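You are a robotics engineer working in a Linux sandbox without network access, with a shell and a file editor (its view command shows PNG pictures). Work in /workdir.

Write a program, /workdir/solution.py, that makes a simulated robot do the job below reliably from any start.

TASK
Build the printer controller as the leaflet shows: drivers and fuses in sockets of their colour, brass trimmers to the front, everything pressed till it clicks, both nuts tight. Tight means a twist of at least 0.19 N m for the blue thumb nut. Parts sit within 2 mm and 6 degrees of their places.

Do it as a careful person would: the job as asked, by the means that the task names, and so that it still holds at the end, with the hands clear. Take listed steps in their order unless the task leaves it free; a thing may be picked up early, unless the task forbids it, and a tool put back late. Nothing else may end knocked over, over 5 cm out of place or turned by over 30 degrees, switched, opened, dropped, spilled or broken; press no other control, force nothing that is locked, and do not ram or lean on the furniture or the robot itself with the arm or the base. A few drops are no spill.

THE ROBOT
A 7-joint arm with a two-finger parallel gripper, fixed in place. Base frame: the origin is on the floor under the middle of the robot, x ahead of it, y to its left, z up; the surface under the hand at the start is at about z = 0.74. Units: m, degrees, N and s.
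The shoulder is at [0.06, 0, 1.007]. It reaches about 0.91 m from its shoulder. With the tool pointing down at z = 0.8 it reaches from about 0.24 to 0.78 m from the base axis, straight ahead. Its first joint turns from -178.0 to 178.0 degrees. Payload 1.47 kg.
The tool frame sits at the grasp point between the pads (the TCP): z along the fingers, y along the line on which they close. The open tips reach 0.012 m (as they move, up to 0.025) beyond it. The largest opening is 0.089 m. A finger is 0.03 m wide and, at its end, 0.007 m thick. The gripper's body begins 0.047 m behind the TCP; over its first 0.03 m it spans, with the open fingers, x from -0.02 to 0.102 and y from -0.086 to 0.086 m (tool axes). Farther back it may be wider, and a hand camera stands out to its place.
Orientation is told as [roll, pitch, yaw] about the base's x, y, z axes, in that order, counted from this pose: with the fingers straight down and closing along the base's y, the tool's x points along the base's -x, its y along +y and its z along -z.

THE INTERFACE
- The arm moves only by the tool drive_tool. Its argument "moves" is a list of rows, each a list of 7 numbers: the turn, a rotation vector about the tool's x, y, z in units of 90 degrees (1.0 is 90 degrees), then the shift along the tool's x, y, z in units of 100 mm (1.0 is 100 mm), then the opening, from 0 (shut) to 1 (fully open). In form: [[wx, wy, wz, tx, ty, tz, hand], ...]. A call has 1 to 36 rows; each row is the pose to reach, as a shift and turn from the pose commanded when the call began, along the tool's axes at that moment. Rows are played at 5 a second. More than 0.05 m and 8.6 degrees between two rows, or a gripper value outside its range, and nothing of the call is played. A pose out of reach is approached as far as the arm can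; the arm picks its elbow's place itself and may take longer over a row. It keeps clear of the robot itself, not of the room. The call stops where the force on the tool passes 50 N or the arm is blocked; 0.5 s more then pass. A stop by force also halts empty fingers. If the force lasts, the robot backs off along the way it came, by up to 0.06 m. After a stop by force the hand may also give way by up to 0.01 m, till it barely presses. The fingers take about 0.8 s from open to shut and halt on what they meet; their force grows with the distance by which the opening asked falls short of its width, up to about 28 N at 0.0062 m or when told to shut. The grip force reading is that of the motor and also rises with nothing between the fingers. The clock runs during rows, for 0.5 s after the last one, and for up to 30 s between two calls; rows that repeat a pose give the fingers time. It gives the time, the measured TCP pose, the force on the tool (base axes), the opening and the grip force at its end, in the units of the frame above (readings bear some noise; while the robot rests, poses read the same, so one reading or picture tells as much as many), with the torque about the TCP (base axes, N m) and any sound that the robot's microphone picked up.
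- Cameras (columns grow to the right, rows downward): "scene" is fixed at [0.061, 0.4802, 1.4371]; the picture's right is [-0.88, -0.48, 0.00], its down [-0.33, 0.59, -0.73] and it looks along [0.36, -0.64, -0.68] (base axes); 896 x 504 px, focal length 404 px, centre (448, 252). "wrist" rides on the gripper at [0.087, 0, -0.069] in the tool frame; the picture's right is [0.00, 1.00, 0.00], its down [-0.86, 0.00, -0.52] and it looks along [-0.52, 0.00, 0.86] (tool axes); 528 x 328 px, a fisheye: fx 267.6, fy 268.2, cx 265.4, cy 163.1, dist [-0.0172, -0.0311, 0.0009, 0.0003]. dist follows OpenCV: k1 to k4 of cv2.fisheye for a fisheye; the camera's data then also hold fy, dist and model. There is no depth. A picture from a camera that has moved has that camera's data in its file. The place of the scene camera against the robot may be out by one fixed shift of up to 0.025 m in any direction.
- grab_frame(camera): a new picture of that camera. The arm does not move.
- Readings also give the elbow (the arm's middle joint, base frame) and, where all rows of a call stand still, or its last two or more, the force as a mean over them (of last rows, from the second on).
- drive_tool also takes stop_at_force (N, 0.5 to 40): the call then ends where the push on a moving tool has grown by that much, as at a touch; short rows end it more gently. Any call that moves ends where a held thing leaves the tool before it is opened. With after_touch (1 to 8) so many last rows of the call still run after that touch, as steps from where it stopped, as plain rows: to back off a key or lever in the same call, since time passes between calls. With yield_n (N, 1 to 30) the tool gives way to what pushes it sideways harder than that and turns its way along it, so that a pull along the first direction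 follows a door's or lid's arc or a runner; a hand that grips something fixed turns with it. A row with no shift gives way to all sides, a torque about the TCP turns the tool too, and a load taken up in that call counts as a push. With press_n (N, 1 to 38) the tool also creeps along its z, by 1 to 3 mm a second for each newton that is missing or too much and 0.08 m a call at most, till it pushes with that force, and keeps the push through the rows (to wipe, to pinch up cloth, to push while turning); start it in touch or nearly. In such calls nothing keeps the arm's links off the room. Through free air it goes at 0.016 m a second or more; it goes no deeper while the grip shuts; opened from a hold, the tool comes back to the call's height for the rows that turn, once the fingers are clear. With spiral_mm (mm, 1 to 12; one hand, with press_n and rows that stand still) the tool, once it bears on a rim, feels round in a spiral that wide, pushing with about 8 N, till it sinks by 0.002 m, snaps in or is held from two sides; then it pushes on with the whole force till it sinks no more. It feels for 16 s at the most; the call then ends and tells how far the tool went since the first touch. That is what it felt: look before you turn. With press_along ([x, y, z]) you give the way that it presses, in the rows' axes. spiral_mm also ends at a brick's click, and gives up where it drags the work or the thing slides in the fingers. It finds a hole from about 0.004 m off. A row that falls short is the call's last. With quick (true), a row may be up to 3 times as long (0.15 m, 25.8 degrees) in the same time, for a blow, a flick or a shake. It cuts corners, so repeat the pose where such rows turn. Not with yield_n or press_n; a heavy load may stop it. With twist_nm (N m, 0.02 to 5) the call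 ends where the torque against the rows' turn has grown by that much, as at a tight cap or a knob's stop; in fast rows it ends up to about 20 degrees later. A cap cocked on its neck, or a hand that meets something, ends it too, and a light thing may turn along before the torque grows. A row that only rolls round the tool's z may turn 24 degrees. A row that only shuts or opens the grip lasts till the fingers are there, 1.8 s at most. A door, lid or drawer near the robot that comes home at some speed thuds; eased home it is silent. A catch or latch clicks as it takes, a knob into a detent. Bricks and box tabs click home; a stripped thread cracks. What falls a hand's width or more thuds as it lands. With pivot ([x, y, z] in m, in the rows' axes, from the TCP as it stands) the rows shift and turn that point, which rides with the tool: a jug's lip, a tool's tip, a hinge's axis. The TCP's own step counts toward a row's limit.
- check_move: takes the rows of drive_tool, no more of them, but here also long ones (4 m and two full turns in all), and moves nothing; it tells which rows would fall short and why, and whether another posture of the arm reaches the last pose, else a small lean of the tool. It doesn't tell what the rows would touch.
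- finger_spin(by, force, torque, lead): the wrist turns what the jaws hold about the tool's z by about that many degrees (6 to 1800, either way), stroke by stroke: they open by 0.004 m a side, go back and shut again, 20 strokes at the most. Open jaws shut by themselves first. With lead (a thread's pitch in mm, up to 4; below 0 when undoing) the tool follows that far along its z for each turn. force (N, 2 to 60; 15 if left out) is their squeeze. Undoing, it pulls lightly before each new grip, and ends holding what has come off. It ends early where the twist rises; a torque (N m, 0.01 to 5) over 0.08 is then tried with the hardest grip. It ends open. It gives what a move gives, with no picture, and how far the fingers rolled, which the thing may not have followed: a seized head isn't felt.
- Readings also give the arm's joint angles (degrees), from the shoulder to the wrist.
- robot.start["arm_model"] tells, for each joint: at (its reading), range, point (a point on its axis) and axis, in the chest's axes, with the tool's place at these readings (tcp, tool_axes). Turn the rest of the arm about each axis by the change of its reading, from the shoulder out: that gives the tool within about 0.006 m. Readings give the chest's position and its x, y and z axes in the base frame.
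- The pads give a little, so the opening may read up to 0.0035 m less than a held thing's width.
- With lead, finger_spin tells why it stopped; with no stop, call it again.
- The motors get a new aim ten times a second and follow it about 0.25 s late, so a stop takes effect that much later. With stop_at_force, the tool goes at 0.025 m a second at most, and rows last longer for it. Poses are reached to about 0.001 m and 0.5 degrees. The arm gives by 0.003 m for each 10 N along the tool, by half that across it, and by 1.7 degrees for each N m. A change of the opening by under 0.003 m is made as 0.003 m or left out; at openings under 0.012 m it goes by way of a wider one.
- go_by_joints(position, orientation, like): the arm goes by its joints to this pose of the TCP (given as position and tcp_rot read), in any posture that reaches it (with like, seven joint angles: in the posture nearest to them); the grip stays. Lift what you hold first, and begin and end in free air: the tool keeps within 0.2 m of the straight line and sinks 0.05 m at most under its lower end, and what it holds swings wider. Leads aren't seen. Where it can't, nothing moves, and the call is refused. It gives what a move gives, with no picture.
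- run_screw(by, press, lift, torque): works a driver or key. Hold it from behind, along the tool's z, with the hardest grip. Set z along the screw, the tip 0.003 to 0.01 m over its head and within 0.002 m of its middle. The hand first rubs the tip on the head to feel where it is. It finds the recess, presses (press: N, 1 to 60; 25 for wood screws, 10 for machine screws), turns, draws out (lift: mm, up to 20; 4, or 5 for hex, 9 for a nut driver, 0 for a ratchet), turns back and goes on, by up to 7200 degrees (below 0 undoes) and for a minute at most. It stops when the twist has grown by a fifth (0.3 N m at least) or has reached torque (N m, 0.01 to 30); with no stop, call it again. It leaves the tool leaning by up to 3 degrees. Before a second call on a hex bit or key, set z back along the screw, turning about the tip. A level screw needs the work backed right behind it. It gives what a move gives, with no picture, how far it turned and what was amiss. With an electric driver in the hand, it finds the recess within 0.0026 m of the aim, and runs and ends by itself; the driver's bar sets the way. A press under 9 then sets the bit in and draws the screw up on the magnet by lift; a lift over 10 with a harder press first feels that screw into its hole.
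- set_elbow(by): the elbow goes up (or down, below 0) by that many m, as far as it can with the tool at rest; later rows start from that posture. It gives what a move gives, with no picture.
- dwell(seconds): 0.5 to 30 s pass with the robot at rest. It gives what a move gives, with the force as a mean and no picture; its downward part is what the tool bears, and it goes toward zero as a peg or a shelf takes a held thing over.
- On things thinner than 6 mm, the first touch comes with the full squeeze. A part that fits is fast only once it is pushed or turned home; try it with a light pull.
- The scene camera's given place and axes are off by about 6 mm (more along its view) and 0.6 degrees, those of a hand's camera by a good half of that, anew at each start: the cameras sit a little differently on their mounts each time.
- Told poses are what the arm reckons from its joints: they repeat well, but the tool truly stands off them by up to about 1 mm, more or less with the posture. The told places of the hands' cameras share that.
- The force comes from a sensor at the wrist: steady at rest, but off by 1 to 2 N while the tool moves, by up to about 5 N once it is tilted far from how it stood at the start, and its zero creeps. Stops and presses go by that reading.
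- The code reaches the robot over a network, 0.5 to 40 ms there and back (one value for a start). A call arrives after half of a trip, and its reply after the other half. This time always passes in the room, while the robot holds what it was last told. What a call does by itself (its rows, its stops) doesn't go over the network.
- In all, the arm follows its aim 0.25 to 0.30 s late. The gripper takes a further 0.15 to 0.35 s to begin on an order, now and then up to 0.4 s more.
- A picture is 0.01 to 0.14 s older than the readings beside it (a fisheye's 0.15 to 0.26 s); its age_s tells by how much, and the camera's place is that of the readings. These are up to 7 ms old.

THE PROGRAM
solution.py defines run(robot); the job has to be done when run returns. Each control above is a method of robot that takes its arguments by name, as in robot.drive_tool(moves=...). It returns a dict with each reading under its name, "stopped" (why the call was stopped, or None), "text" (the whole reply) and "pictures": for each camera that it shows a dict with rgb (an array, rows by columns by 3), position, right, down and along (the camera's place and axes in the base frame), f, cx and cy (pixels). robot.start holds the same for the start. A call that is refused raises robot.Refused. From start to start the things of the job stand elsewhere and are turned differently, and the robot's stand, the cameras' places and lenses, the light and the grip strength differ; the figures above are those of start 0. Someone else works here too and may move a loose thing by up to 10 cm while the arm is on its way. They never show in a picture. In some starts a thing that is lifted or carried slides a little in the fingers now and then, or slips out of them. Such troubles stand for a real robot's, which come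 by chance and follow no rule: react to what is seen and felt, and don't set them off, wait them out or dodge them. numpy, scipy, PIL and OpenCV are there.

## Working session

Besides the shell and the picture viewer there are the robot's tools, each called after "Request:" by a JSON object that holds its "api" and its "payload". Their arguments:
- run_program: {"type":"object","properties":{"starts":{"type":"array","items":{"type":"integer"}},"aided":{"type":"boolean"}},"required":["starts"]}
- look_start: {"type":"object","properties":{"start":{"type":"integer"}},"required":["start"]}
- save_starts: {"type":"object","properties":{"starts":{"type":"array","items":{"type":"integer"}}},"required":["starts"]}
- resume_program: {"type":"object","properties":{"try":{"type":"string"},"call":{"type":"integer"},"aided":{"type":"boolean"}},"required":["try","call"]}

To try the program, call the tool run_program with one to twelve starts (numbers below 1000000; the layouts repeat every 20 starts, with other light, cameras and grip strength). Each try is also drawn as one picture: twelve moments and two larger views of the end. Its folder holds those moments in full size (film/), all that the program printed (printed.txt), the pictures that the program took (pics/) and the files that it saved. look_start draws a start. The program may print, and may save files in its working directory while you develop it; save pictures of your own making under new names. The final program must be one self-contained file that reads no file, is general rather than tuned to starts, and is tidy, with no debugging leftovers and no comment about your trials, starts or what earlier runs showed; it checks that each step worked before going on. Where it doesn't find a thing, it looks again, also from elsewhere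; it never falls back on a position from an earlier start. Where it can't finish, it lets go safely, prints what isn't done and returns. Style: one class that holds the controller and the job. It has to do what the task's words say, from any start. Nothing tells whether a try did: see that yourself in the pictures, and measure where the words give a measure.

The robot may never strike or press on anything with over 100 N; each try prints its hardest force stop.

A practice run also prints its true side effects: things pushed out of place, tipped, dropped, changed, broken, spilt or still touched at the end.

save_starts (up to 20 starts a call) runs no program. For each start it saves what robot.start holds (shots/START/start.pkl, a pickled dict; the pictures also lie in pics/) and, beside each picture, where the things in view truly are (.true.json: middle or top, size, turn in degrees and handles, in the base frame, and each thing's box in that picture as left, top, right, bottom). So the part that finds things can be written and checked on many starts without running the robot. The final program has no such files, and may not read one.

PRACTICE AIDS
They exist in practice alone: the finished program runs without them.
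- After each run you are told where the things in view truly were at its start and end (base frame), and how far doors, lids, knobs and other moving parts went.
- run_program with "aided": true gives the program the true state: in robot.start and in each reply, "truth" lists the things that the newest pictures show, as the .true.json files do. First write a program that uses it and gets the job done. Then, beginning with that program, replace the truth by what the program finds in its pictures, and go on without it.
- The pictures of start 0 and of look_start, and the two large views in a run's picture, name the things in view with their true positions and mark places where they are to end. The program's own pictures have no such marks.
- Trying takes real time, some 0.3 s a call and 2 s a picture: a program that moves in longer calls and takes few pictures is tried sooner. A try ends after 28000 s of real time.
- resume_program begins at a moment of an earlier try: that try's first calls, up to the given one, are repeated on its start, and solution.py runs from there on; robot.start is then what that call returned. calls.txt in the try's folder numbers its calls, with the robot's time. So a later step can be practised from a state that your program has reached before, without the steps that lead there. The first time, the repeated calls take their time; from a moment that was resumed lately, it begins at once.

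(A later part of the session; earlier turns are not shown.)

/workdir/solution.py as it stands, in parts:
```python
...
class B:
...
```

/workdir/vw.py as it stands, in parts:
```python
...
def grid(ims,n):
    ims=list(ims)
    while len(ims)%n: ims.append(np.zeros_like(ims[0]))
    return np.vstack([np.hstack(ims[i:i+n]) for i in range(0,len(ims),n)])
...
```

```bash
cd /workdir; head -3 runs/006_start0/printed.txt | cut -c1-400; python3 - <<'E'
from vw import *
sh=pickle.load(open('runs/006_start0/shots.pkl','rb'))
ims=[]
for s in sh:
    if s['name']=='side':
        c=s['pic']; t=s['p']+[0,0,0.06]
        P=lambda X:(lambda d:np.array([c['cx']+c['f']*(d@c['right'])/(d@c['along']),c['cy']+c['f']*(d@c['down'])/(d@c['along'])]))(X-c['position'])
        u,v=P(t).astype(int); print(u,v,s['q'])
        im=cv2.getRectSubPix(c['rgb'][...,::-1].copy(),(300,340),(float(u),float(v)))
        ims.append(cv2.resize(im,None,fx=1.4,fy=1.4))
f=[cv2.resize(s['pic']['rgb'][::-1,::-1,::-1],(420,261)) for s in sh if s['name']=='fingers']
print([s['gap'] for s in sh if s['name']=='fingers'])
cv2.imwrite('v/a.png',np.vstack([grid(ims,4),grid([cv2.convertScaleAbs(x,alpha=1.6) for x in f],4)]))
E
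```

```text
[0.221, -0.07, 0.76] 0.17443585395812988 {'stopped': None, 'text': "would fall short: row 6 (row 6: the arm would meet the robot's body; short by 0.009 m and 0.0 degrees; another posture of the arm reaches the last pose)", 'would fall short': "row 6 (row 6: the arm would meet the robot's body; short by 0.009 m and 0.0 degrees; another posture of the arm reaches the last pose)"}
[0.221, -0.07, 0.76] 0.18769454956054688 {'stopped': None, 'text': "would fall short: row 12 (row 12: the arm would meet the robot's body; short by 0.009 m and 3.0 degrees; another posture of the arm reaches the last pose)", 'would fall short': "row 12 (row 12: the arm would meet the robot's body; short by 0.009 m and 3.0 degrees; another posture of the arm reaches the last pose)"}
[0.19, 0, 0.76] 0.14450502395629883 {'stopped': None, 'text': 'would fall short: row 6, 7 (row 6: joint 4 at its end (1 is at the shoulder); short by 0.018 m and 0.0 degrees; another posture of the arm reaches the last pose)', 'would fall short': 'row 6, 7 (row 6: joint 4 at its end (1 is at the shoulder); short by 0.018 m and 0.0 degrees; another posture of the arm reaches the last pose)'}
436 233 [25.5, -37.7, 21.0, 116.6, 12.8, 99.2, 73.3]
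436 233 [25.5, -37.7, 21.0, 116.6, 12.8, 99.2, 73.3]
435 232 [49.9, -34.3, 6.7, 117.1, 3.7, 96.9, -4.9]
435 232 [49.9, -34.3, 6.7, 117.1, 3.7, 96.9, -4.9]
[0.0888, 0.0709, 0.0528, 0.036, 0.0221, 0.0129, 0.0]
```

View /workdir/v/a.png

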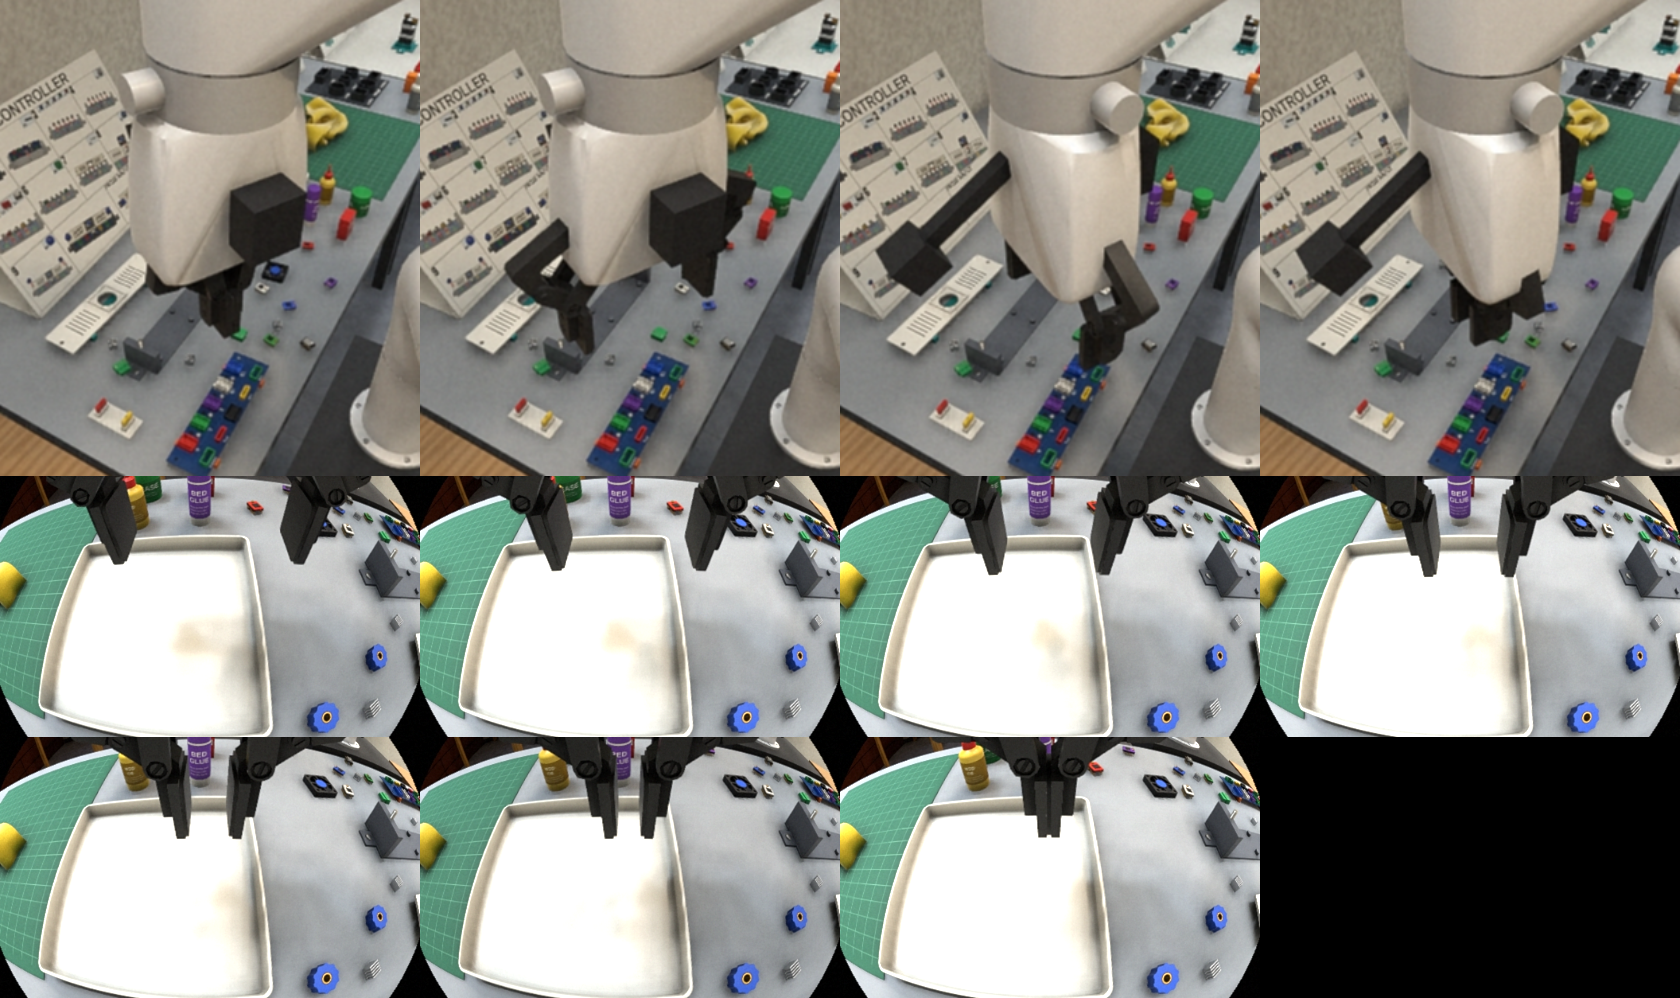

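```bash
cd /workdir
mkdir -p src; cat > src/a_geom.py <<'E'
import itertools
from types import SimpleNamespace as Record

import cv2
import numpy as np
from scipy.spatial.transform import Rotation

MM = 1e-3
X, Y, Z = np.eye(3)


# ---------------------------------------------------------------- poses (4 x 4, metres)

def pose(at=(0, 0, 0), rot=np.eye(3)):
    T = np.eye(4)
    T[:3, :3], T[:3, 3] = rot, at
    return T


def shift(*by):
    return pose(np.ravel(by))


def turn(axis, degrees):
    return pose(rot=Rotation.from_rotvec(np.multiply(axis, degrees), degrees=True).as_matrix())


def inv(T):
    return pose(-T[:3, :3].T @ T[:3, 3], T[:3, :3].T)


def apply(T, points):
    return np.asarray(points) @ T[:3, :3].T + T[:3, 3]


def nudge(T, twist):
    """T shifted along the outer axes and turned about its own origin."""
    return pose(T[:3, 3] + twist[:3], Rotation.from_rotvec(twist[3:]).as_matrix() @ T[:3, :3])


def twist_between(A, B):
    """The twist that nudges A into B."""
    return np.r_[B[:3, 3] - A[:3, 3], Rotation.from_matrix(B[:3, :3] @ A[:3, :3].T).as_rotvec()]


def apart(A, B):
    """Distance (m) and angle (degrees) between two poses."""
    twist = twist_between(A, B)
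    return np.linalg.norm(twist[:3]), np.degrees(np.linalg.norm(twist[3:]))


def heading(vector):
    return np.degrees(np.arctan2(vector[1], vector[0]))


def wrap(degrees):
    return (degrees + 180) % 360 - 180


def unit(vector):
    return vector / np.linalg.norm(vector, axis=-1, keepdims=True)


# ---------------------------------------------------------------- the fisheye camera

def project(view, points):
    """Pixels of points in the base frame."""
    p = apply(inv(view.camera), points)
    r = np.hypot(p[..., 0], p[..., 1]) + 1e-12
    angle = np.minimum(np.arctan2(r, p[..., 2]), 1.5)
    bent = angle * np.polyval(view.lens, angle ** 2)
    return view.centre + view.focal * p[..., :2] * (bent / r)[..., None]


def rays(view, pixels):
    """Unit directions in the base frame through pixels."""
    p = (np.asarray(pixels, float) - view.centre) / view.focal
    bent = np.hypot(p[..., 0], p[..., 1]) + 1e-12
    angle = bent
    for _ in range(5):
        angle = np.minimum(bent / np.polyval(view.lens, angle ** 2), 1.5)
    local = np.concatenate([p * (np.sin(angle) / bent)[..., None], np.cos(angle)[..., None]], -1)
    return local @ view.camera[:3, :3].T


def on_level(view, pixels, z):
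    """Where the rays through pixels meet the level z."""
    ray, eye = rays(view, pixels), view.camera[:3, 3]
    return eye + ray * ((z - eye[2]) / np.minimum(ray[..., 2], -0.05))[..., None]


def sample(view, image, points, outside=0):
    """What an image of this view shows at a grid of points."""
    uv = project(view, points).astype(np.float32)
    return cv2.remap(image, uv[..., 0], uv[..., 1], cv2.INTER_LINEAR, borderValue=(outside,) * 3)

E
cat > src/b_fit.py <<'E'

# ---------------------------------------------------------------- solid models

def prism(paint, outline, low, high, axis=2):
    """A solid over an anticlockwise outline, from low to high along an axis (all in mm)."""
    outline = np.asarray(outline, float)
    ring = [np.roll(np.c_[outline, np.full(len(outline), h)], axis + 1, axis=1) * MM for h in (low, high)]
    faces = [ring[1], ring[0][::-1]]
    if high - low > 0.1:
        faces += [np.array([ring[0][i - 1], ring[0][i], ring[1][i], ring[1][i - 1]]) for i in range(len(outline))]
    return Record(paint=paint, faces=faces, low=ring[0].min(0), high=ring[1].max(0))


def block(paint, x, y, z):
    """A box; a side is (from, to), or one length about zero."""
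    x, y, z = (sorted(side) if np.ndim(side) else (-side / 2, side / 2) for side in (x, y, z))
    return prism(paint, [(x[0], y[0]), (x[1], y[0]), (x[1], y[1]), (x[0], y[1])], *z)


def rod(paint, at, across, span, axis=2):
    angles = np.linspace(0, 2 * np.pi, 16, endpoint=False)
    return prism(paint, np.add(at, across / 2 * np.c_[np.cos(angles), np.sin(angles)]), *span, axis)


def about(middle, length):
    return middle - length / 2, middle + length / 2


def mark(level):
    """The span of a flat mark on a face at this level."""
    return level, level + 0.02


def frame(paint, at, size, wall, z):
    """Four walls round a rectangular opening; size is taken over the walls."""
    (x, y), (w, d) = at, size
    return ([block(paint, about(x, w), about(y + s * (d - wall) / 2, wall), z) for s in (-1, 1)]
            + [block(paint, about(x + s * (w - wall) / 2, wall), about(y, d - 2 * wall), z) for s in (-1, 1)])


def build(solids):
    """A model to draw: faces of one paint that look the same way share a shade."""
    shades, faces, points = {}, [], []
    for index, solid in enumerate(solids):
        for corners in solid.faces:
            after = np.roll(corners, -1, 0)
            normal = unit(np.cross(corners, after).sum(0))
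            main = int(np.argmax(np.abs(normal) + [1e-6, 0, 0]))
            shade = shades.setdefault((solid.paint, "-+"[int(normal[main] > 0)] + "xyz"[main]), len(shades) + 1)
            first = len(points)
            for a, b in zip(corners, after):
                points += list(np.linspace(a, b, 1 + int(np.linalg.norm(b - a) / (8 * MM)), endpoint=False))
            faces.append((index, shade, slice(first, len(points)), normal, normal @ corners[0]))
    solid, shade, span, normal, level = zip(*faces)
    return Record(points=np.array(points), solid=np.array(solid), shade=np.array((0,) + shade), span=span,
                  normal=np.array(normal), level=np.array(level), shades=shades,
                  low=np.array([s.low for s in solids]), high=np.array([s.high for s in solids]))


def back_to_front(model, eye):
    """The faces turned to the eye (in the model's frame), in the order in which to paint them."""
    low, high = model.low[:, None], model.high[:, None]
    below = high <= model.low + 1e-7
    above = low >= model.high - 1e-7
    cannot_hide = ((below & (eye >= high)) | (above & (eye <= low))).any(-1)
    hides = ~cannot_hide & cannot_hide.T
    waiting = hides.sum(1) - 0.1 * np.linalg.norm((model.low + model.high) / 2 - eye, axis=1)
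    rank = np.zeros(len(waiting))
    for step in range(len(waiting)):
        solid = np.argmin(waiting)
        rank[solid], waiting[solid] = step, np.inf
        waiting -= hides[:, solid]
    facing = np.flatnonzero(model.normal @ eye > model.level)
    return facing[np.argsort(rank[model.solid[facing]], kind="stable")]


def draw(view, model, T, window=None, fine=1):
    """Face numbers (0 is none) in a window (left, top, right, bottom) of the view."""
    left, top, right, bottom = window or (0, 0, *view.size)
    uv = project(view, apply(T, model.points))
    uv = np.round((((uv - (left, top) + 0.5) * fine) - 0.5) * 16).astype(np.int32)
    image = np.zeros(((bottom - top) * fine, (right - left) * fine), np.uint16)
    for face in back_to_front(model, apply(inv(T), view.camera[:3, 3])):
        cv2.fillPoly(image, [uv[model.span[face]]], int(face) + 1, shift=4)
    return image


def window_round(view, points, margin):
    uv = project(view, points)
    low = np.clip(np.floor(uv.min(0) - margin), 0, view.size)
    high = np.clip(np.ceil(uv.max(0) + margin), 0, view.size)
    return tuple(int(v) for v in (*low, *high))


def grow(mask, by):
    disc = cv2.getStructuringElement(cv2.MORPH_ELLIPSE, (2 * by + 1,) * 2)
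    return cv2.dilate(mask.astype(np.uint8), disc) > 0


def blur(image, sigma):
    return cv2.GaussianBlur(image, (0, 0), sigma, borderType=cv2.BORDER_REPLICATE).reshape(image.shape)


# ---------------------------------------------------------------- fitting a model to a picture

def compare(view, model, T, scale=1.0, hidden=None):
    """Draws the model at T, gives each shade the colour that suits the picture best and compares the edges.

    Gives the normal equations of a step of the pose, the colours, and how much of the picture's edges
    round the model is explained. None if too little of the model is in sight."""
    reach = int(2 + 2 * scale)
    window = left, top, right, bottom = window_round(view, apply(T, model.points), 2 * reach + 2)
    w, h = right - left, bottom - top
    if min(w, h) < 12:
        return None
    fine = 4 if w * h < 20000 else 3
    faces = draw(view, model, T, window, fine)
    coarse = faces[fine // 2::fine, fine // 2::fine]
    free = ~(view.hidden if hidden is None else hidden)[top:bottom, left:right]
    used = grow(coarse > 0, reach) & free
    if (used & (coarse > 0)).sum() < 30:
        return None

    shade = model.shade[faces]
    present = np.flatnonzero(np.bincount(shade.ravel()))
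    column = np.zeros(present[-1] + 1, int)
    column[present] = np.arange(len(present))
    cell = (np.arange(h * fine) // fine)[:, None] * w + np.arange(w * fine) // fine
    cover = np.bincount((cell * len(present) + column[shade]).ravel(), minlength=w * h * len(present))
    cover = blur(cover.reshape(h, w, -1).astype(np.float32) / fine ** 2, view.softness)
    weight = free.astype(np.float32)[..., None]
    near, far = (blur(weight, s)[used] + 1e-6 for s in (0.6 * scale, 2.2 * scale))

    def edges(image):
        image = blur(image * weight, 0.6 * scale)
        return image[used] / near - blur(image, 2.12 * scale)[used] / far

    picture = view.rgb[top:bottom, left:right]
    basis, seen = edges(cover), edges(picture)
    area = cover[used].sum(0)
    colours = (cover[used].T @ picture[used]) / (area[:, None] + 1e-3)
    plain = colours.copy()
    trust = np.ones((len(seen), 1), np.float32)
    for _ in range(2):
        normal = (basis * trust).T @ basis + 0.02 * np.eye(len(present))
        colours = np.linalg.solve(normal, (basis * trust).T @ seen + 0.02 * plain).astype(np.float32)
        miss = seen - basis @ colours
        error = (miss ** 2).sum(1)
        trust = 1 / (1 + error / (9 * np.median(error) + 1e-6))[:, None]

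    ray = rays(view, np.dstack(np.meshgrid(np.arange(left, right), np.arange(top, bottom))))
    eye = view.camera[:3, 3]
    normals = np.r_[[Z], model.normal @ T[:3, :3].T]
    gaps = np.r_[0, model.level + normals[1:] @ (T[:3, 3] - eye)]
    depth = np.where(coarse > 0, gaps[coarse] / np.minimum((ray * normals[coarse]).sum(-1), -1e-3), 9)
    farthest = np.linalg.norm(apply(T, model.points) - eye, axis=1).max()
    depth = np.clip(cv2.erode(depth.astype(np.float32), np.ones((5, 5), np.uint8)), 0.02, farthest)
    point = eye + ray[used] * depth[used, None]
    pixel = project(view, point)
    flow = np.stack([project(view, point + 1e-5 * axis) - pixel for axis in (X, Y, Z)], -1) / 1e-5
    flow = np.concatenate([flow, np.cross((point - T[:3, 3])[:, None], flow)], -1)
    drawn = cover @ colours
    slope = np.stack([edges(np.gradient(drawn, axis=axis)) for axis in (1, 0)], -1)
    jacobian = -slope @ flow
    along = np.linalg.solve(normal, (basis * trust).T @ jacobian.reshape(len(seen), -1))
    jacobian = (jacobian - (basis @ along).reshape(jacobian.shape)).reshape(-1, 6)
    weighted = jacobian * np.repeat(trust, 3, 0) / (30 * scale ** 2 * (np.mean(trust[:, 0] * error) + 1e-6))
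    names = {number: name for name, number in model.shades.items()}
    return Record(pose=T, information=weighted.T @ jacobian, pull=weighted.T @ miss.ravel(),
                  gain=float((seen ** 2).sum() - error.sum()), score=float(1 - error.sum() / (seen ** 2).sum()),
                  colours={names.get(s): c for s, c in zip(present, colours)},
                  areas={names.get(s): a for s, a in zip(present, area)},
                  sight=(used & (coarse > 0)).sum() / (coarse > 0).sum())


def fit(view, model, T, spread, scales=(2, 1, 1), hidden=None, axes=np.eye(3)):
    """The pose near T that suits the picture best. spread tells how far (m, along and degrees, about
    the given axes) it may be expected to lie off."""
    both = np.kron(np.eye(2), axes)
    prior = both @ np.diag(np.r_[spread[:3], np.radians(spread[3:])] ** -2.0) @ both.T
    start, result = T, None
    for scale in scales:
        for _ in range(4):
            result = compare(view, model, T, scale, hidden)
            if result is None:
                return None
            step = np.linalg.solve(result.information + prior, result.pull - prior @ twist_between(start, T))
            after = nudge(T, step)
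            moved = np.abs(project(view, apply(after, model.points)) - project(view, apply(T, model.points))).max()
            T = result.pose = nudge(T, step * min(1, 3 * scale / (moved + 1e-9)))
            if moved < 0.12 * scale:
                break
    return result

E
cat > dev.py <<'E'
import pickle,sys,time,json,glob
for _f in ('a_geom','b_fit'): exec(open(f'/workdir/src/{_f}.py').read())
np.set_printoptions(precision=2,suppress=True,linewidth=170)
from vw import grid,label
def mkview(s,corr=np.eye(4)):
    p=s['pic']; rot=Rotation.from_matrix(np.c_[p['right'],p['down'],p['along']]).as_matrix()
    told=pose(p['position'],rot)
    v=Record(told=told,camera=told@corr,focal=np.array([p['f'],p['fy']]),centre=np.array([p['cx'],p['cy']]),lens=np.r_[p['dist'][::-1],1],size=(528,328),rgb=p['rgb'].astype(np.float32)/255,softness=0.7,tool=pose(s['p'],s['R']),gap=s['gap'],name=s['name'],target=s.get('target'))
    v.hidden=np.zeros((328,528),bool)
    return v
def overlay(v,items,window=None,k=4,raw=False):
    if window is None: window=window_round(v,apply(items[0][1],items[0][0].points),8)
    l,t,r,b=window
    im=cv2.resize(v.rgb[t:b,l:r,::-1],None,fx=k,fy=k,interpolation=cv2.INTER_CUBIC)
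    im=np.clip(im*235/max(np.percentile(im,99.5),0.25),0,255).astype(np.uint8)
    if not raw:
      for m,T in items:
        f=m.shade[draw(v,m,T,window,k)]
        e=(f!=np.roll(f,1,0))|(f!=np.roll(f,1,1)); im[e]=(0.4*im[e]+0.6*np.array([0,255,255])).astype(np.uint8)
    return np.ascontiguousarray(im[::-1,::-1])
def pad(im,w,h):
    s=min(1,w/im.shape[1],h/im.shape[0]); im=cv2.resize(im,None,fx=s,fy=s,interpolation=cv2.INTER_AREA) if s<1 else im
    o=np.zeros((h,w,3),np.uint8); o[:im.shape[0],:im.shape[1]]=im[:h,:w]; return o
def load(run,corr=np.eye(4)): return [mkview(s,corr) for s in pickle.load(open(glob.glob(f'/workdir/runs/{run}*/shots.pkl')[0],'rb'))]
def mask_fingers(v):
    m=np.zeros((328,528),np.uint8)
    g=v.gap/2; tip=0.012+0.013*np.sqrt(max(0,1-(v.gap/0.0888)**2))
    for s in (-1,1):
        for lo,hi in (([-.017,g-.002,-.05],[.017,g+.012,tip+.002]),([-.02,g,-.07],[.02,g+.04,tip-.035])):
            P=np.array(list(itertools.product(*zip(lo,hi))))*[1,s,1]
            cv2.fillConvexPoly(m,cv2.convexHull(project(v,apply(v.tool,P)).astype(np.int32)),1)
    v.hidden=grow(m,3)|(np.hypot(*(np.dstack(np.meshgrid(np.arange(528),np.arange(328)))-v.centre).transpose(2,0,1))>262)
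    return v
E
cat > dims.py <<'E'
from dev import *
from scipy.optimize import least_squares
def resid(v,model,T,window,used,scale=1.0):
    left,top,right,bottom=window; w,h=right-left,bottom-top; fine=6 if w*h<15000 else 4
    shade=model.shade[draw(v,model,T,window,fine)]
    present=np.flatnonzero(np.bincount(shade.ravel())); col=np.zeros(present[-1]+1,int); col[present]=np.arange(len(present))
    cell=(np.arange(h*fine)//fine)[:,None]*w+np.arange(w*fine)//fine
    cover=np.bincount((cell*len(present)+col[shade]).ravel(),minlength=w*h*len(present)).reshape(h,w,-1).astype(np.float32)/fine**2
    cover=blur(cover,v.softness)
    E=lambda im:(blur(im,0.6*scale)-blur(im,2.2*scale))[used]
    A=E(cover); b=E(v.rgb[top:bottom,left:right])
    c=np.linalg.solve(A.T@A+0.005*np.eye(A.shape[1]),A.T@b)
    return (b-A@c)
def fit_dims(views,Ts,maker,D,free,spread,iters=5,step=0.25,sig=1.0,scale=1.0):
    D=dict(D); D0=dict(D); Ts=list(Ts)
    for it in range(iters):
        m=build(maker(Record(**D)))
        ms=[[build(maker(Record(**{**D,k:D[k]+s*step}))) for s in (-1,1)] for k in free]
        H=np.eye(len(free))/sig**2; g=np.array([(D0[k]-D[k])/sig**2 for k in free]); sc=[]
        for i,v in enumerate(views):
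            r=fit(v,m,Ts[i],spread,(2,1) if it==0 else (1,)); Ts[i]=T=r.pose; sc.append(r.score)
            win=window_round(v,apply(T,m.points),10)
            used=grow(draw(v,m,T,win)>0,4)&~grow(v.hidden,4)[win[1]:win[3],win[0]:win[2]]
            r0=resid(v,m,T,win,used,scale); e=(r0**2).sum(1); wt=np.repeat(1/(1+e/(16*np.median(e))),3)
            J=[(resid(v,a,T,win,used,scale)-resid(v,b,T,win,used,scale)).ravel()/(2*step) for a,b in ms]
            ax=[j for j in range(6) if spread[j]>(1e-4 if j<3 else 0.05)]
            for j in ax:
                d=np.zeros(6); d[j]=0.00025 if j<3 else 0.00025/np.linalg.norm(m.points,axis=1).max()
                J.append((resid(v,m,nudge(T,-d),win,used,scale)-resid(v,m,nudge(T,d),win,used,scale)).ravel())
            J=np.array(J).T; s2=30*np.mean(wt[::3]*e)
            Hf=(J*wt[:,None]).T@J/s2; gf=(J*wt[:,None]).T@r0.ravel()/s2; n=len(free)
            S=Hf[:n,n:]@np.linalg.inv(Hf[n:,n:]+1e-3*np.eye(len(ax)))
            H+=Hf[:n,:n]-S@Hf[n:,:n]; g+=gf[:n]-S@gf[n:]
        d=np.clip(np.linalg.solve(H,g),-0.7,0.7)
        for k,x in zip(free,d): D[k]=round(float(D[k]+x),2)
    sd=np.sqrt(np.diag(np.linalg.inv(H)))
    print(' '.join(f'{k}={D[k]}({s:.2f})' for k,s in zip(free,sd)),'score',np.round(sc,2))
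    return D,Ts,build(maker(Record(**D)))
def board(d):
    s=[block('pcb',200,58,(0,d.t))]
    s+=[rod('hole',(x*d.hx,d.hy),d.hd,mark(d.t)) for x in (-1,1)]
    for i,c in enumerate(('red','green','purple','white','blue')):
        x=(i-2)*d.px
        s+=[block(c+' floor',about(x,2*d.row-d.sw),about(d.by,d.sl),(d.t,d.sf))]
        for k in (-1,1):
            s+=[block(c,about(x+k*d.row,d.sw),about(d.by,d.sl),(d.t,d.sh)),block(c+' slot',about(x+k*d.row,d.slw),about(d.by,d.sll),mark(d.sh))]
    for x in (-1.5,-.5,.5,1.5):
        s+=[block('chip',about(x*d.px,d.cw),about(d.cy,d.cw),(d.t,d.ch)),rod('can',(x*d.px,d.ky),d.kd,(d.t,d.kh))]
    s+=[block('black floor',d.sl,about(d.fy,2*d.row-d.sw),(d.t,d.sf))]
    for k in (-1,1):
        s+=[block('black',d.sl,about(d.fy+k*d.row,d.sw),(d.t,d.sh)),block('black slot',d.sll,about(d.fy+k*d.row,d.slw),mark(d.sh))]
        c='red fuse' if k<0 else 'yellow fuse'
        s+=[block(c,about(k*d.fx,d.fl),about(d.fy,d.fw),(d.t,d.fh)),block(c+' slot',about(k*d.fx,d.fsl),about(d.fy,d.fsw),mark(d.fh))]
        s+=frame('header',(k*d.tx,d.fy),(d.tl,d.tw),d.twall,(d.t,d.th))
    return s
DB=dict(t=2,hx=92.5,hy=19,hd=4.6,px=34,row=6.35,sw=5,by=15,sl=23,sf=9,sh=11,slw=2.8,sll=21,cw=5.5,cy=18,ch=3,ky=6,kd=5,kh=8,fy=-16,fx=37,fl=21,fw=7,fh=9,fsl=17,fsw=3,tx=74,tl=22.5,tw=12,twall=1.6,th=9)
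def calib(groups,corr=np.eye(4)):
    # groups: list of (views, results); solve camera correction and one pose per group
    objs=[rs[0].pose for vs,rs in groups]
    rel=[[(inv(v.camera)@r.pose,v.told,v.camera[:3,:3],r.information) for v,r in zip(vs,rs)] for vs,rs in groups]
    def f(x):
        C=nudge(np.eye(4),x[:6]); out=[x[:3]/0.004,x[3:6]/np.radians(.4)]
        for k,rl in enumerate(rel):
            O=nudge(objs[k],x[6+6*k:12+6*k])
            for A,told,_,I in rl:
                cov=np.linalg.inv(I)+np.diag([.0002]*3+[.001]*3)**2
                out.append(np.linalg.cholesky(np.linalg.inv(cov)).T@twist_between(O,told@C@A))
        return np.concatenate(out)
    x=least_squares(f,np.zeros(6+6*len(objs)),x_scale=1e-3).x
    C=nudge(np.eye(4),x[:6]); objs=[nudge(o,x[6+6*k:12+6*k]) for k,o in enumerate(objs)]
    print('corr mm',x[:3]*1000,'deg',np.degrees(x[3:6]))
    for O,rl in zip(objs,rel):
        print('obj',O[:3,3]*1000,Rotation.from_matrix(O[:3,:3]).as_euler('xyz',degrees=True))
        for A,told,_,I in rl:
            t=twist_between(O,told@C@A); print('    ',t[:3]*1000,np.degrees(t[3:]))
    return C,objs
E
cat > t1.py <<'E'
from dims import *
vs=[mask_fingers(v) for v in load('005')[:8]]
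m=build(board(Record(**DB))); T=shift(.279,.102,.752)@turn(Z,-88)
sp=np.array([.005,.005,.005,2,2,3.])
t=time.time(); rs=[fit(v,m,T,sp,(4,2,1)) for v in vs]; print(time.time()-t,[round(r.score,2) for r in rs])
D,Ts,m=fit_dims([vs[i] for i in (0,2,4,7)],[rs[i].pose for i in (0,2,4,7)],board,DB,list(DB),sp,iters=4)
rs=[fit(v,m,r.pose,sp,(2,1,1)) for v,r in zip(vs,rs)]
C,O=calib([(vs,rs)])
pickle.dump((D,C,O),open('cal0.pkl','wb'))
cv2.imwrite('v/a.png',np.vstack([pad(overlay(vs[i],[(m,rs[i].pose)],k=5),1600,560) for i in (0,4)]))
E
time python3 t1.py
```

```text
Traceback (most recent call last):
  File "/workdir/t1.py", line 2, in <module>
    vs=[mask_fingers(v) for v in load('005')[:8]]
                                 ~~~~^^^^^^^
  File "/workdir/dev.py", line 24, in load
    def load(run,corr=np.eye(4)): return [mkview(s,corr) for s in pickle.load(open(glob.glob(f'/workdir/runs/{run}*/shots.pkl')[0],'rb'))]
                                          ~~~~~~^^^^^^^^
  File "/workdir/dev.py", line 8, in mkview
    v=Record(told=told,camera=told@corr,focal=np.array([p['f'],p['fy']]),centre=np.array([p['cx'],p['cy']]),lens=np.r_[p['dist'][::-1],1],size=(528,328),rgb=p['rgb'].astype(np.float32)/255,softness=0.7,tool=pose(s['p'],s['R']),gap=s['gap'],name=s['name'],target=s.get('target'))
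                                                               ~^^^^^^
KeyError: 'fy'

real	0m0.763s
user	0m0.593s
sys	0m0.206s
```

View /workdir/v/a.png

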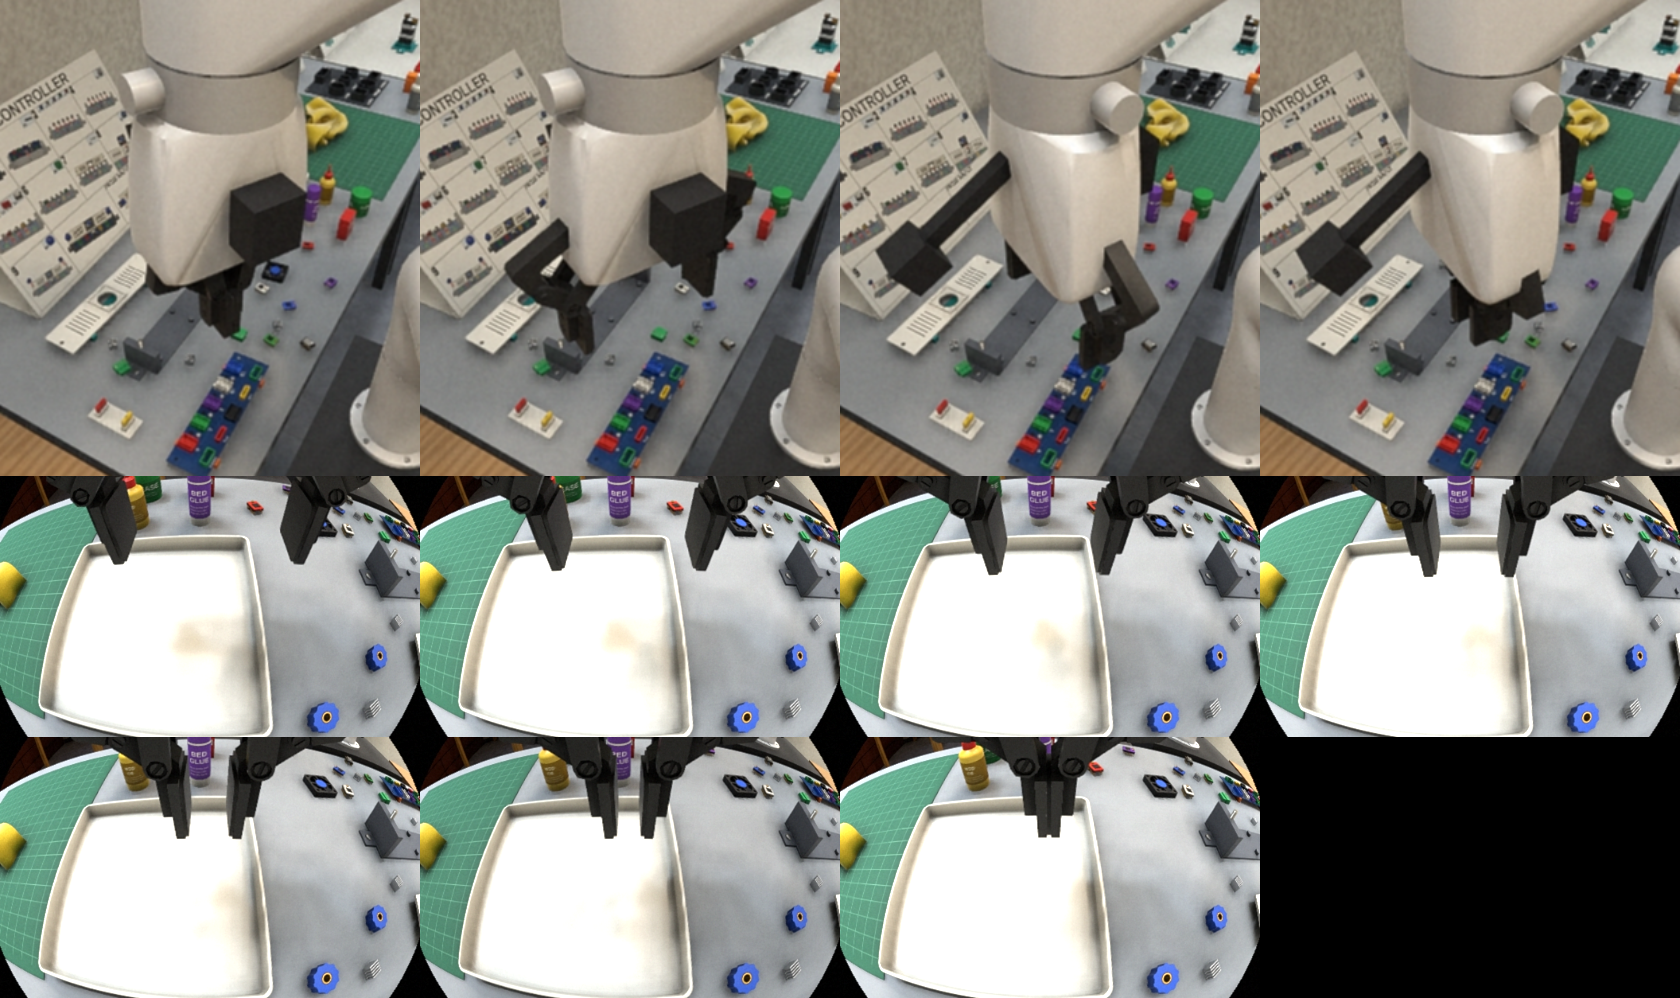

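```bash
cd /workdir; sed -i "s|'rb'))\]$|'rb')) if 'fy' in s['pic']]|" dev.py; time python3 t1.py
```

```text
9.062562465667725 [0.48, 0.45, 0.44, 0.35, 0.33, 0.35, 0.45, 0.46]
t=2.3(0.15) hx=91.57(0.32) hy=18.1(0.33) hd=4.66(0.38) px=34.01(0.02) row=6.34(0.01) sw=5.33(0.04) by=14.7(0.04) sl=22.58(0.05) sf=8.38(0.16) sh=10.74(0.15) slw=2.3(0.04) sll=20.39(0.09) cw=6.13(0.16) cy=18.5(0.12) ch=2.76(0.33) ky=6.24(0.08) kd=4.66(0.14) kh=9.09(0.26) fy=-16.73(0.04) fx=37.58(0.05) fl=21.4(0.11) fw=7.18(0.06) fh=8.3(0.16) fsl=17.3(0.21) fsw=2.79(0.08) tx=74.58(0.08) tl=22.42(0.12) tw=11.93(0.09) twall=1.81(0.08) th=9.44(0.18) score [0.61 0.48 0.46 0.51]
corr mm [ 0.62 -3.29 -0.27] deg [-0.21 -0.1  -0.06]
obj [279.37 101.98 751.1 ] [  1.22   0.02 -88.11]
     [-0.16 -0.05  0.13] [-0.06  0.   -0.  ]
     [-0.21 -0.09 -0.14] [ 0.1  -0.78 -0.02]
     [ 0.16 -0.26  0.04] [ 0.15  0.29 -0.01]
     [ 0.31 -0.02 -0.29] [-0.06  0.4   0.2 ]
     [-0.06  0.06  0.34] [-0.15  0.94  0.07]
     [0.16 0.07 0.1 ] [ 0.02 -0.23 -0.12]
     [-0.    0.24  0.27] [-0.27 -0.03 -0.14]
     [-0.14 -0.02 -0.16] [ 0.13 -0.17  0.07]
real	0m54.648s
user	1m39.889s
sys	0m0.730s
```

View /workdir/v/a.png

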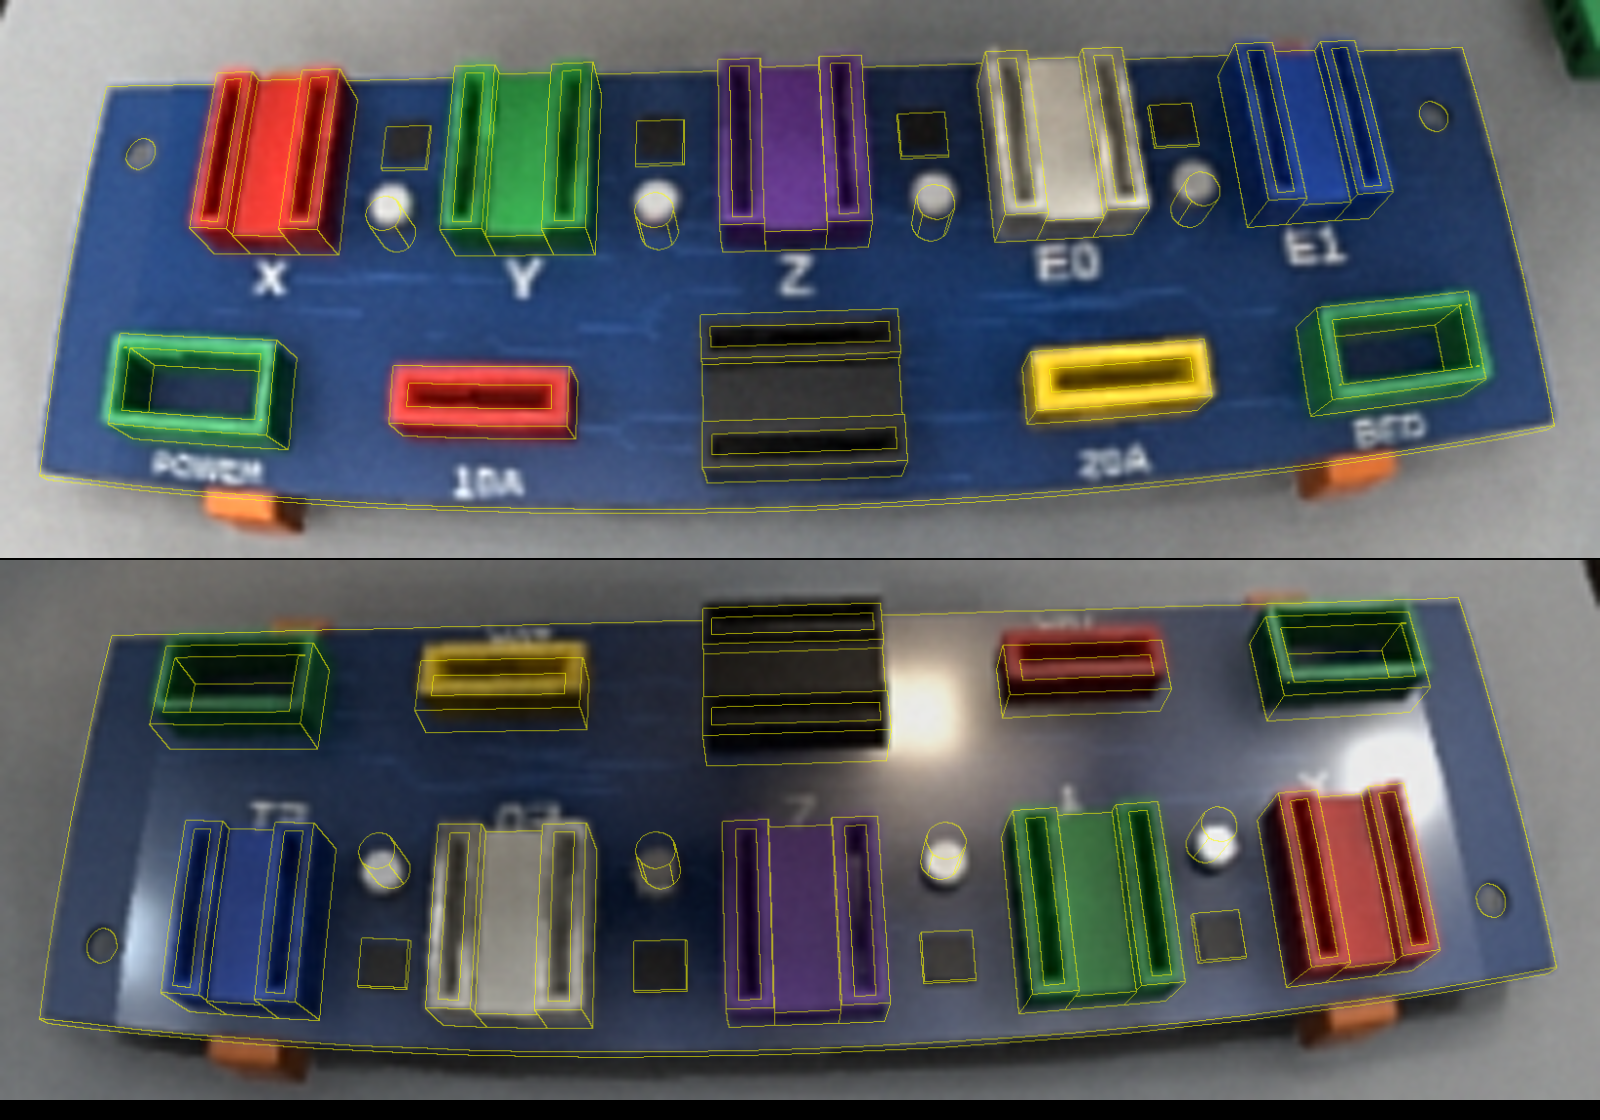

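```bash
cd /workdir; python3 - <<'E'
s=open('src/b_fit.py').read()
a=s.index('def compare'); b=s.index('def fit(')
new='''def coverage(view, model, faces, fine):
    """The share of each pixel that each shade covers, as blurred as the camera shows it."""
    h, w = faces.shape[0] // fine, faces.shape[1] // fine
    shade = model.shade[faces]
    present = np.flatnonzero(np.bincount(shade.ravel()))
    column = np.zeros(present[-1] + 1, int)
    column[present] = np.arange(len(present))
    cell = (np.arange(h * fine) // fine)[:, None] * w + np.arange(w * fine) // fine
    count = np.bincount((cell * len(present) + column[shade]).ravel(), minlength=w * h * len(present))
    return present, blur(count.reshape(h, w, -1).astype(np.float32) / fine ** 2, view.softness)


def pixel_flow(view, model, T, faces, window, used):
    """How each used pixel of the drawn model moves with a twist of its pose."""
    left, top, right, bottom = window
    ray = rays(view, np.dstack(np.meshgrid(np.arange(left, right), np.arange(top, bottom))))
    eye = view.camera[:3, 3]
    normals = np.r_[[Z], model.normal @ T[:3, :3].T]
    gaps = np.r_[0, model.level + normals[1:] @ (T[:3, 3] - eye)]
    depth = np.where(faces > 0, gaps[faces] / np.minimum((ray * normals[faces]).sum(-1), -1e-3), 9)
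    depth = np.clip(depth, 0.02, 9).astype(np.float32)
    close, wide = (cv2.erode(depth, np.ones((size, size), np.uint8)) for size in (3, 25))
    point = eye + ray[used] * np.minimum(np.where(close < 9, close, wide), 1)[used, None]
    pixel = project(view, point)
    flow = np.stack([project(view, point + 1e-5 * axis) - pixel for axis in (X, Y, Z)], -1) / 1e-5
    return np.concatenate([flow, np.cross((point - T[:3, 3])[:, None], flow)], -1)


def compare(view, model, T, scale=1.0, tile=36):
    """Draws the model at T and compares its edges with the picture's. Light and glare are unknown, so
    each shade gets the colour that suits the picture best, tile by tile.

    Gives the normal equations of a step of the pose, the shades' colours, and how much of the edges
    round the model is explained; None if too little of the model is in sight."""
    reach = int(2 + 2 * scale)
    window = left, top, right, bottom = window_round(view, apply(T, model.points), 2 * reach + 2)
    w, h = right - left, bottom - top
    if min(w, h) < 12:
        return None
    fine = 4 if w * h < 20000 else 3
    faces = draw(view, model, T, window, fine)
    coarse = faces[fine // 2::fine, fine // 2::fine]
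    free = ~view.hidden[top:bottom, left:right]
    used = grow(coarse > 0, reach) & free
    if (used & (coarse > 0)).sum() < 30:
        return None
    present, cover = coverage(view, model, faces, fine)
    picture = view.rgb[top:bottom, left:right]
    weight = free.astype(np.float32)[..., None]
    near, far = (blur(weight, s * scale) + 1e-6 for s in (0.6, 2.2))

    def edges(image):
        image = blur(image * weight, 0.6 * scale)
        return image / near - blur(image, 2.12 * scale) / far

    basis, seen, cover = edges(cover), edges(picture)[used], cover[used]
    row, col = np.nonzero(used)
    slope = np.stack([basis[row, np.minimum(col + 1, w - 1)] - basis[row, np.maximum(col - 1, 0)],
                      basis[np.minimum(row + 1, h - 1), col] - basis[np.maximum(row - 1, 0), col]], -1) / 2
    basis, area = basis[used], cover.sum(0)
    plain = (cover.T @ picture[used]) / (area[:, None] + 1e-3)
    flow = pixel_flow(view, model, T, coarse, window, used)

    size = tile * max(1, scale / 2)
    across, down = (max(1, int(length / size)) for length in (w, h))
    tiles = row * down // h * across + col * across // w
    information, pull, left_over, tint = np.zeros((6, 6)), np.zeros(6), 0.0, np.zeros_like(plain)
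    for number in np.unique(tiles):
        here = tiles == number
        shades = np.abs(basis[here]).max(0) > 2e-3
        A, b = basis[here][:, shades], seen[here]
        trust = np.ones((len(b), 1))
        for _ in range(2):
            solver = np.linalg.inv((A * trust).T @ A + 0.01 * np.eye(shades.sum()))
            colours = solver @ ((A * trust).T @ b + 0.01 * plain[shades])
            miss = b - A @ colours
            error = (miss ** 2).sum(1)
            trust = 1 / (1 + error / (6 * error.mean() + 1e-5))[:, None]
        jacobian = -(colours.T @ slope[here][:, shades]) @ flow[here]
        flat = jacobian.reshape(len(b), -1)
        jacobian = (flat - A @ (solver @ ((A * trust).T @ flat))).reshape(-1, 6)
        noise = 10 * scale ** 2 * (error.mean() + 0.1 * (b ** 2).sum(1).mean() + 2e-5)
        weighted = jacobian * np.repeat(trust, 3, 0) / noise
        information += weighted.T @ jacobian
        pull += weighted.T @ miss.ravel()
        left_over += error.sum()
        tint[shades] += cover[here][:, shades].sum(0)[:, None] * colours
    names = [next((name for name, n in model.shades.items() if n == shade), None) for shade in present]
    energy = float((seen ** 2).sum())
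    return Record(pose=T, information=information, pull=pull, gain=energy - left_over, score=1 - left_over / energy,
                  colours=dict(zip(names, tint / (area[:, None] + 1e-3))), areas=dict(zip(names, area)),
                  sight=(used & (coarse > 0)).sum() / (coarse > 0).sum())


'''
s=s[:a]+new+s[b:]
s=s.replace("scales=(2, 1, 1), hidden=None, axes","scales=(2, 1, 1), axes").replace("compare(view, model, T, scale, hidden)","compare(view, model, T, scale)")
open('src/b_fit.py','w').write(s)
s=open('dims.py').read()
a=s.index('def resid'); b=s.index('def fit_dims')
s=s[:a]+'''def resid(v,model,T,window,used,scale=1.0,wts=None):
    left,top,right,bottom=window; w,h=right-left,bottom-top; fine=6 if w*h<15000 else 4
    present,cover=coverage(v,model,draw(v,model,T,window,fine),fine)
    E=lambda im:(blur(im,0.6*scale)-blur(im,2.2*scale))[used]
    A=E(cover); b=E(v.rgb[top:bottom,left:right]); row,col=np.nonzero(used)
    ac,dn=max(1,w//36),max(1,h//36); tiles=row*dn//h*ac+col*ac//w; out=np.zeros_like(b)
    for n in np.unique(tiles):
        k=tiles==n; a=A[k]; a=a[:,np.abs(a).max(0)>1e-3]
        out[k]=(b[k]-a@np.linalg.solve(a.T@a+0.005*np.eye(a.shape[1]),a.T@b[k]))/np.sqrt((b[k]**2).mean()+1e-4)
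    return out
'''+s[b:]
s=s.replace("wt=np.repeat(1/(1+e/(16*np.median(e))),3)","wt=np.repeat(1/(1+e/(8*np.mean(e))),3)")
s=s.replace("d=np.clip(np.linalg.solve(H,g),-0.7,0.7)","d=np.clip(1.3*np.linalg.solve(H,g),-0.7,0.7)")
open('dims.py','w').write(s)
E
sed -i '1i import os; os.environ["OPENBLAS_NUM_THREADS"]="1"' dev.py
cat > t1.py <<'E'
from dims import *
vs=[mask_fingers(v) for v in load('005')[:8]]
D,C,O=pickle.load(open('cal0.pkl','rb'))
D.update(t=2,kh=8,ky=7.5,kd=5,sf=9,sh=11,fh=9,th=9.5)
m=build(board(Record(**D))); T=shift(.2794,.102,.752)@turn(Z,-88.1)
for v in vs: v.camera=v.told@C
sp=np.array([.005,.005,.005,2,2,3.])
t=time.time(); rs=[fit(v,m,T,sp,(2,1)) for v in vs]; print(time.time()-t,[round(r.score,2) for r in rs])
for g in (1,1.5,2.2):
  for s in (0.5,0.8,1.1,1.4):
    v=Record(**vars(vs[0])); v.rgb=v.rgb**g; v.softness=s; print(g,s,round(compare(v,m,rs[0].pose).score,3),end='; ')
  print()
for v in vs: v.softness=0.9
D,Ts,m=fit_dims([vs[i] for i in (0,2,4,5,7)],[rs[i].pose for i in (0,2,4,5,7)],board,D,[k for k in D if k!='t'],sp,iters=5)
rs=[fit(v,m,r.pose,sp,(2,1,1)) for v,r in zip(vs,rs)]
C,O=calib([(vs,rs)])
pickle.dump((D,C,O),open('cal1.pkl','wb'))
cv2.imwrite('v/a.png',np.vstack([pad(overlay(vs[i],[(m,rs[i].pose)],k=5),1600,520) for i in (0,4)]))
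E
time python3 t1.py
```

```text
3.5413529872894287 [np.float64(0.7), np.float64(0.66), np.float64(0.64), np.float64(0.65), np.float64(0.6), np.float64(0.62), np.float64(0.63), np.float64(0.62)]
1 0.5 0.685; 1 0.8 0.702; 1 1.1 0.694; 1 1.4 0.668; 
1.5 0.5 0.681; 1.5 0.8 0.696; 1.5 1.1 0.686; 1.5 1.4 0.659; 
2.2 0.5 0.677; 2.2 0.8 0.687; 2.2 1.1 0.674; 2.2 1.4 0.644; 
hx=91.43(0.23) hy=17.94(0.22) hd=3.89(0.39) px=34.11(0.02) row=6.38(0.01) sw=5.16(0.04) by=14.57(0.04) sl=22.8(0.04) sf=7.83(0.10) sh=10.37(0.06) slw=2.35(0.04) sll=20.4(0.08) cw=5.84(0.18) cy=18.97(0.14) ch=2.82(0.35) ky=8.14(0.05) kd=5.15(0.05) kh=6.6(0.08) fy=-17.28(0.04) fx=37.71(0.05) fl=21.32(0.10) fw=7.35(0.07) fh=7.24(0.09) fsl=18.15(0.18) fsw=2.7(0.10) tx=74.81(0.06) tl=22.6(0.10) tw=11.68(0.09) twall=1.43(0.07) th=9.01(0.10) score [0.73 0.69 0.66 0.69 0.66]
corr mm [ 0.38 -3.84 -0.79] deg [-0.38 -0.02 -0.02]
obj [279.35 102.   751.58] [  0.36   0.01 -88.13]
     [-0.05 -0.03  0.14] [-0.02  0.31  0.02]
     [-0.13 -0.03  0.06] [ 0.06 -0.08  0.02]
     [ 0.18 -0.12  0.05] [ 0.01 -0.01 -0.05]
     [-0.07  0.03 -0.42] [-0.1   0.17  0.08]
     [0.02 0.03 0.02] [-0.09  0.13  0.08]
     [ 0.24 -0.04  0.02] [ 0.03 -0.52 -0.03]
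     [0.02 0.12 0.26] [-0.09  0.15 -0.06]
     [-0.17 -0.01 -0.17] [ 0.21 -0.66 -0.02]
real	1m27.989s
user	1m24.959s
sys	0m2.534s
```

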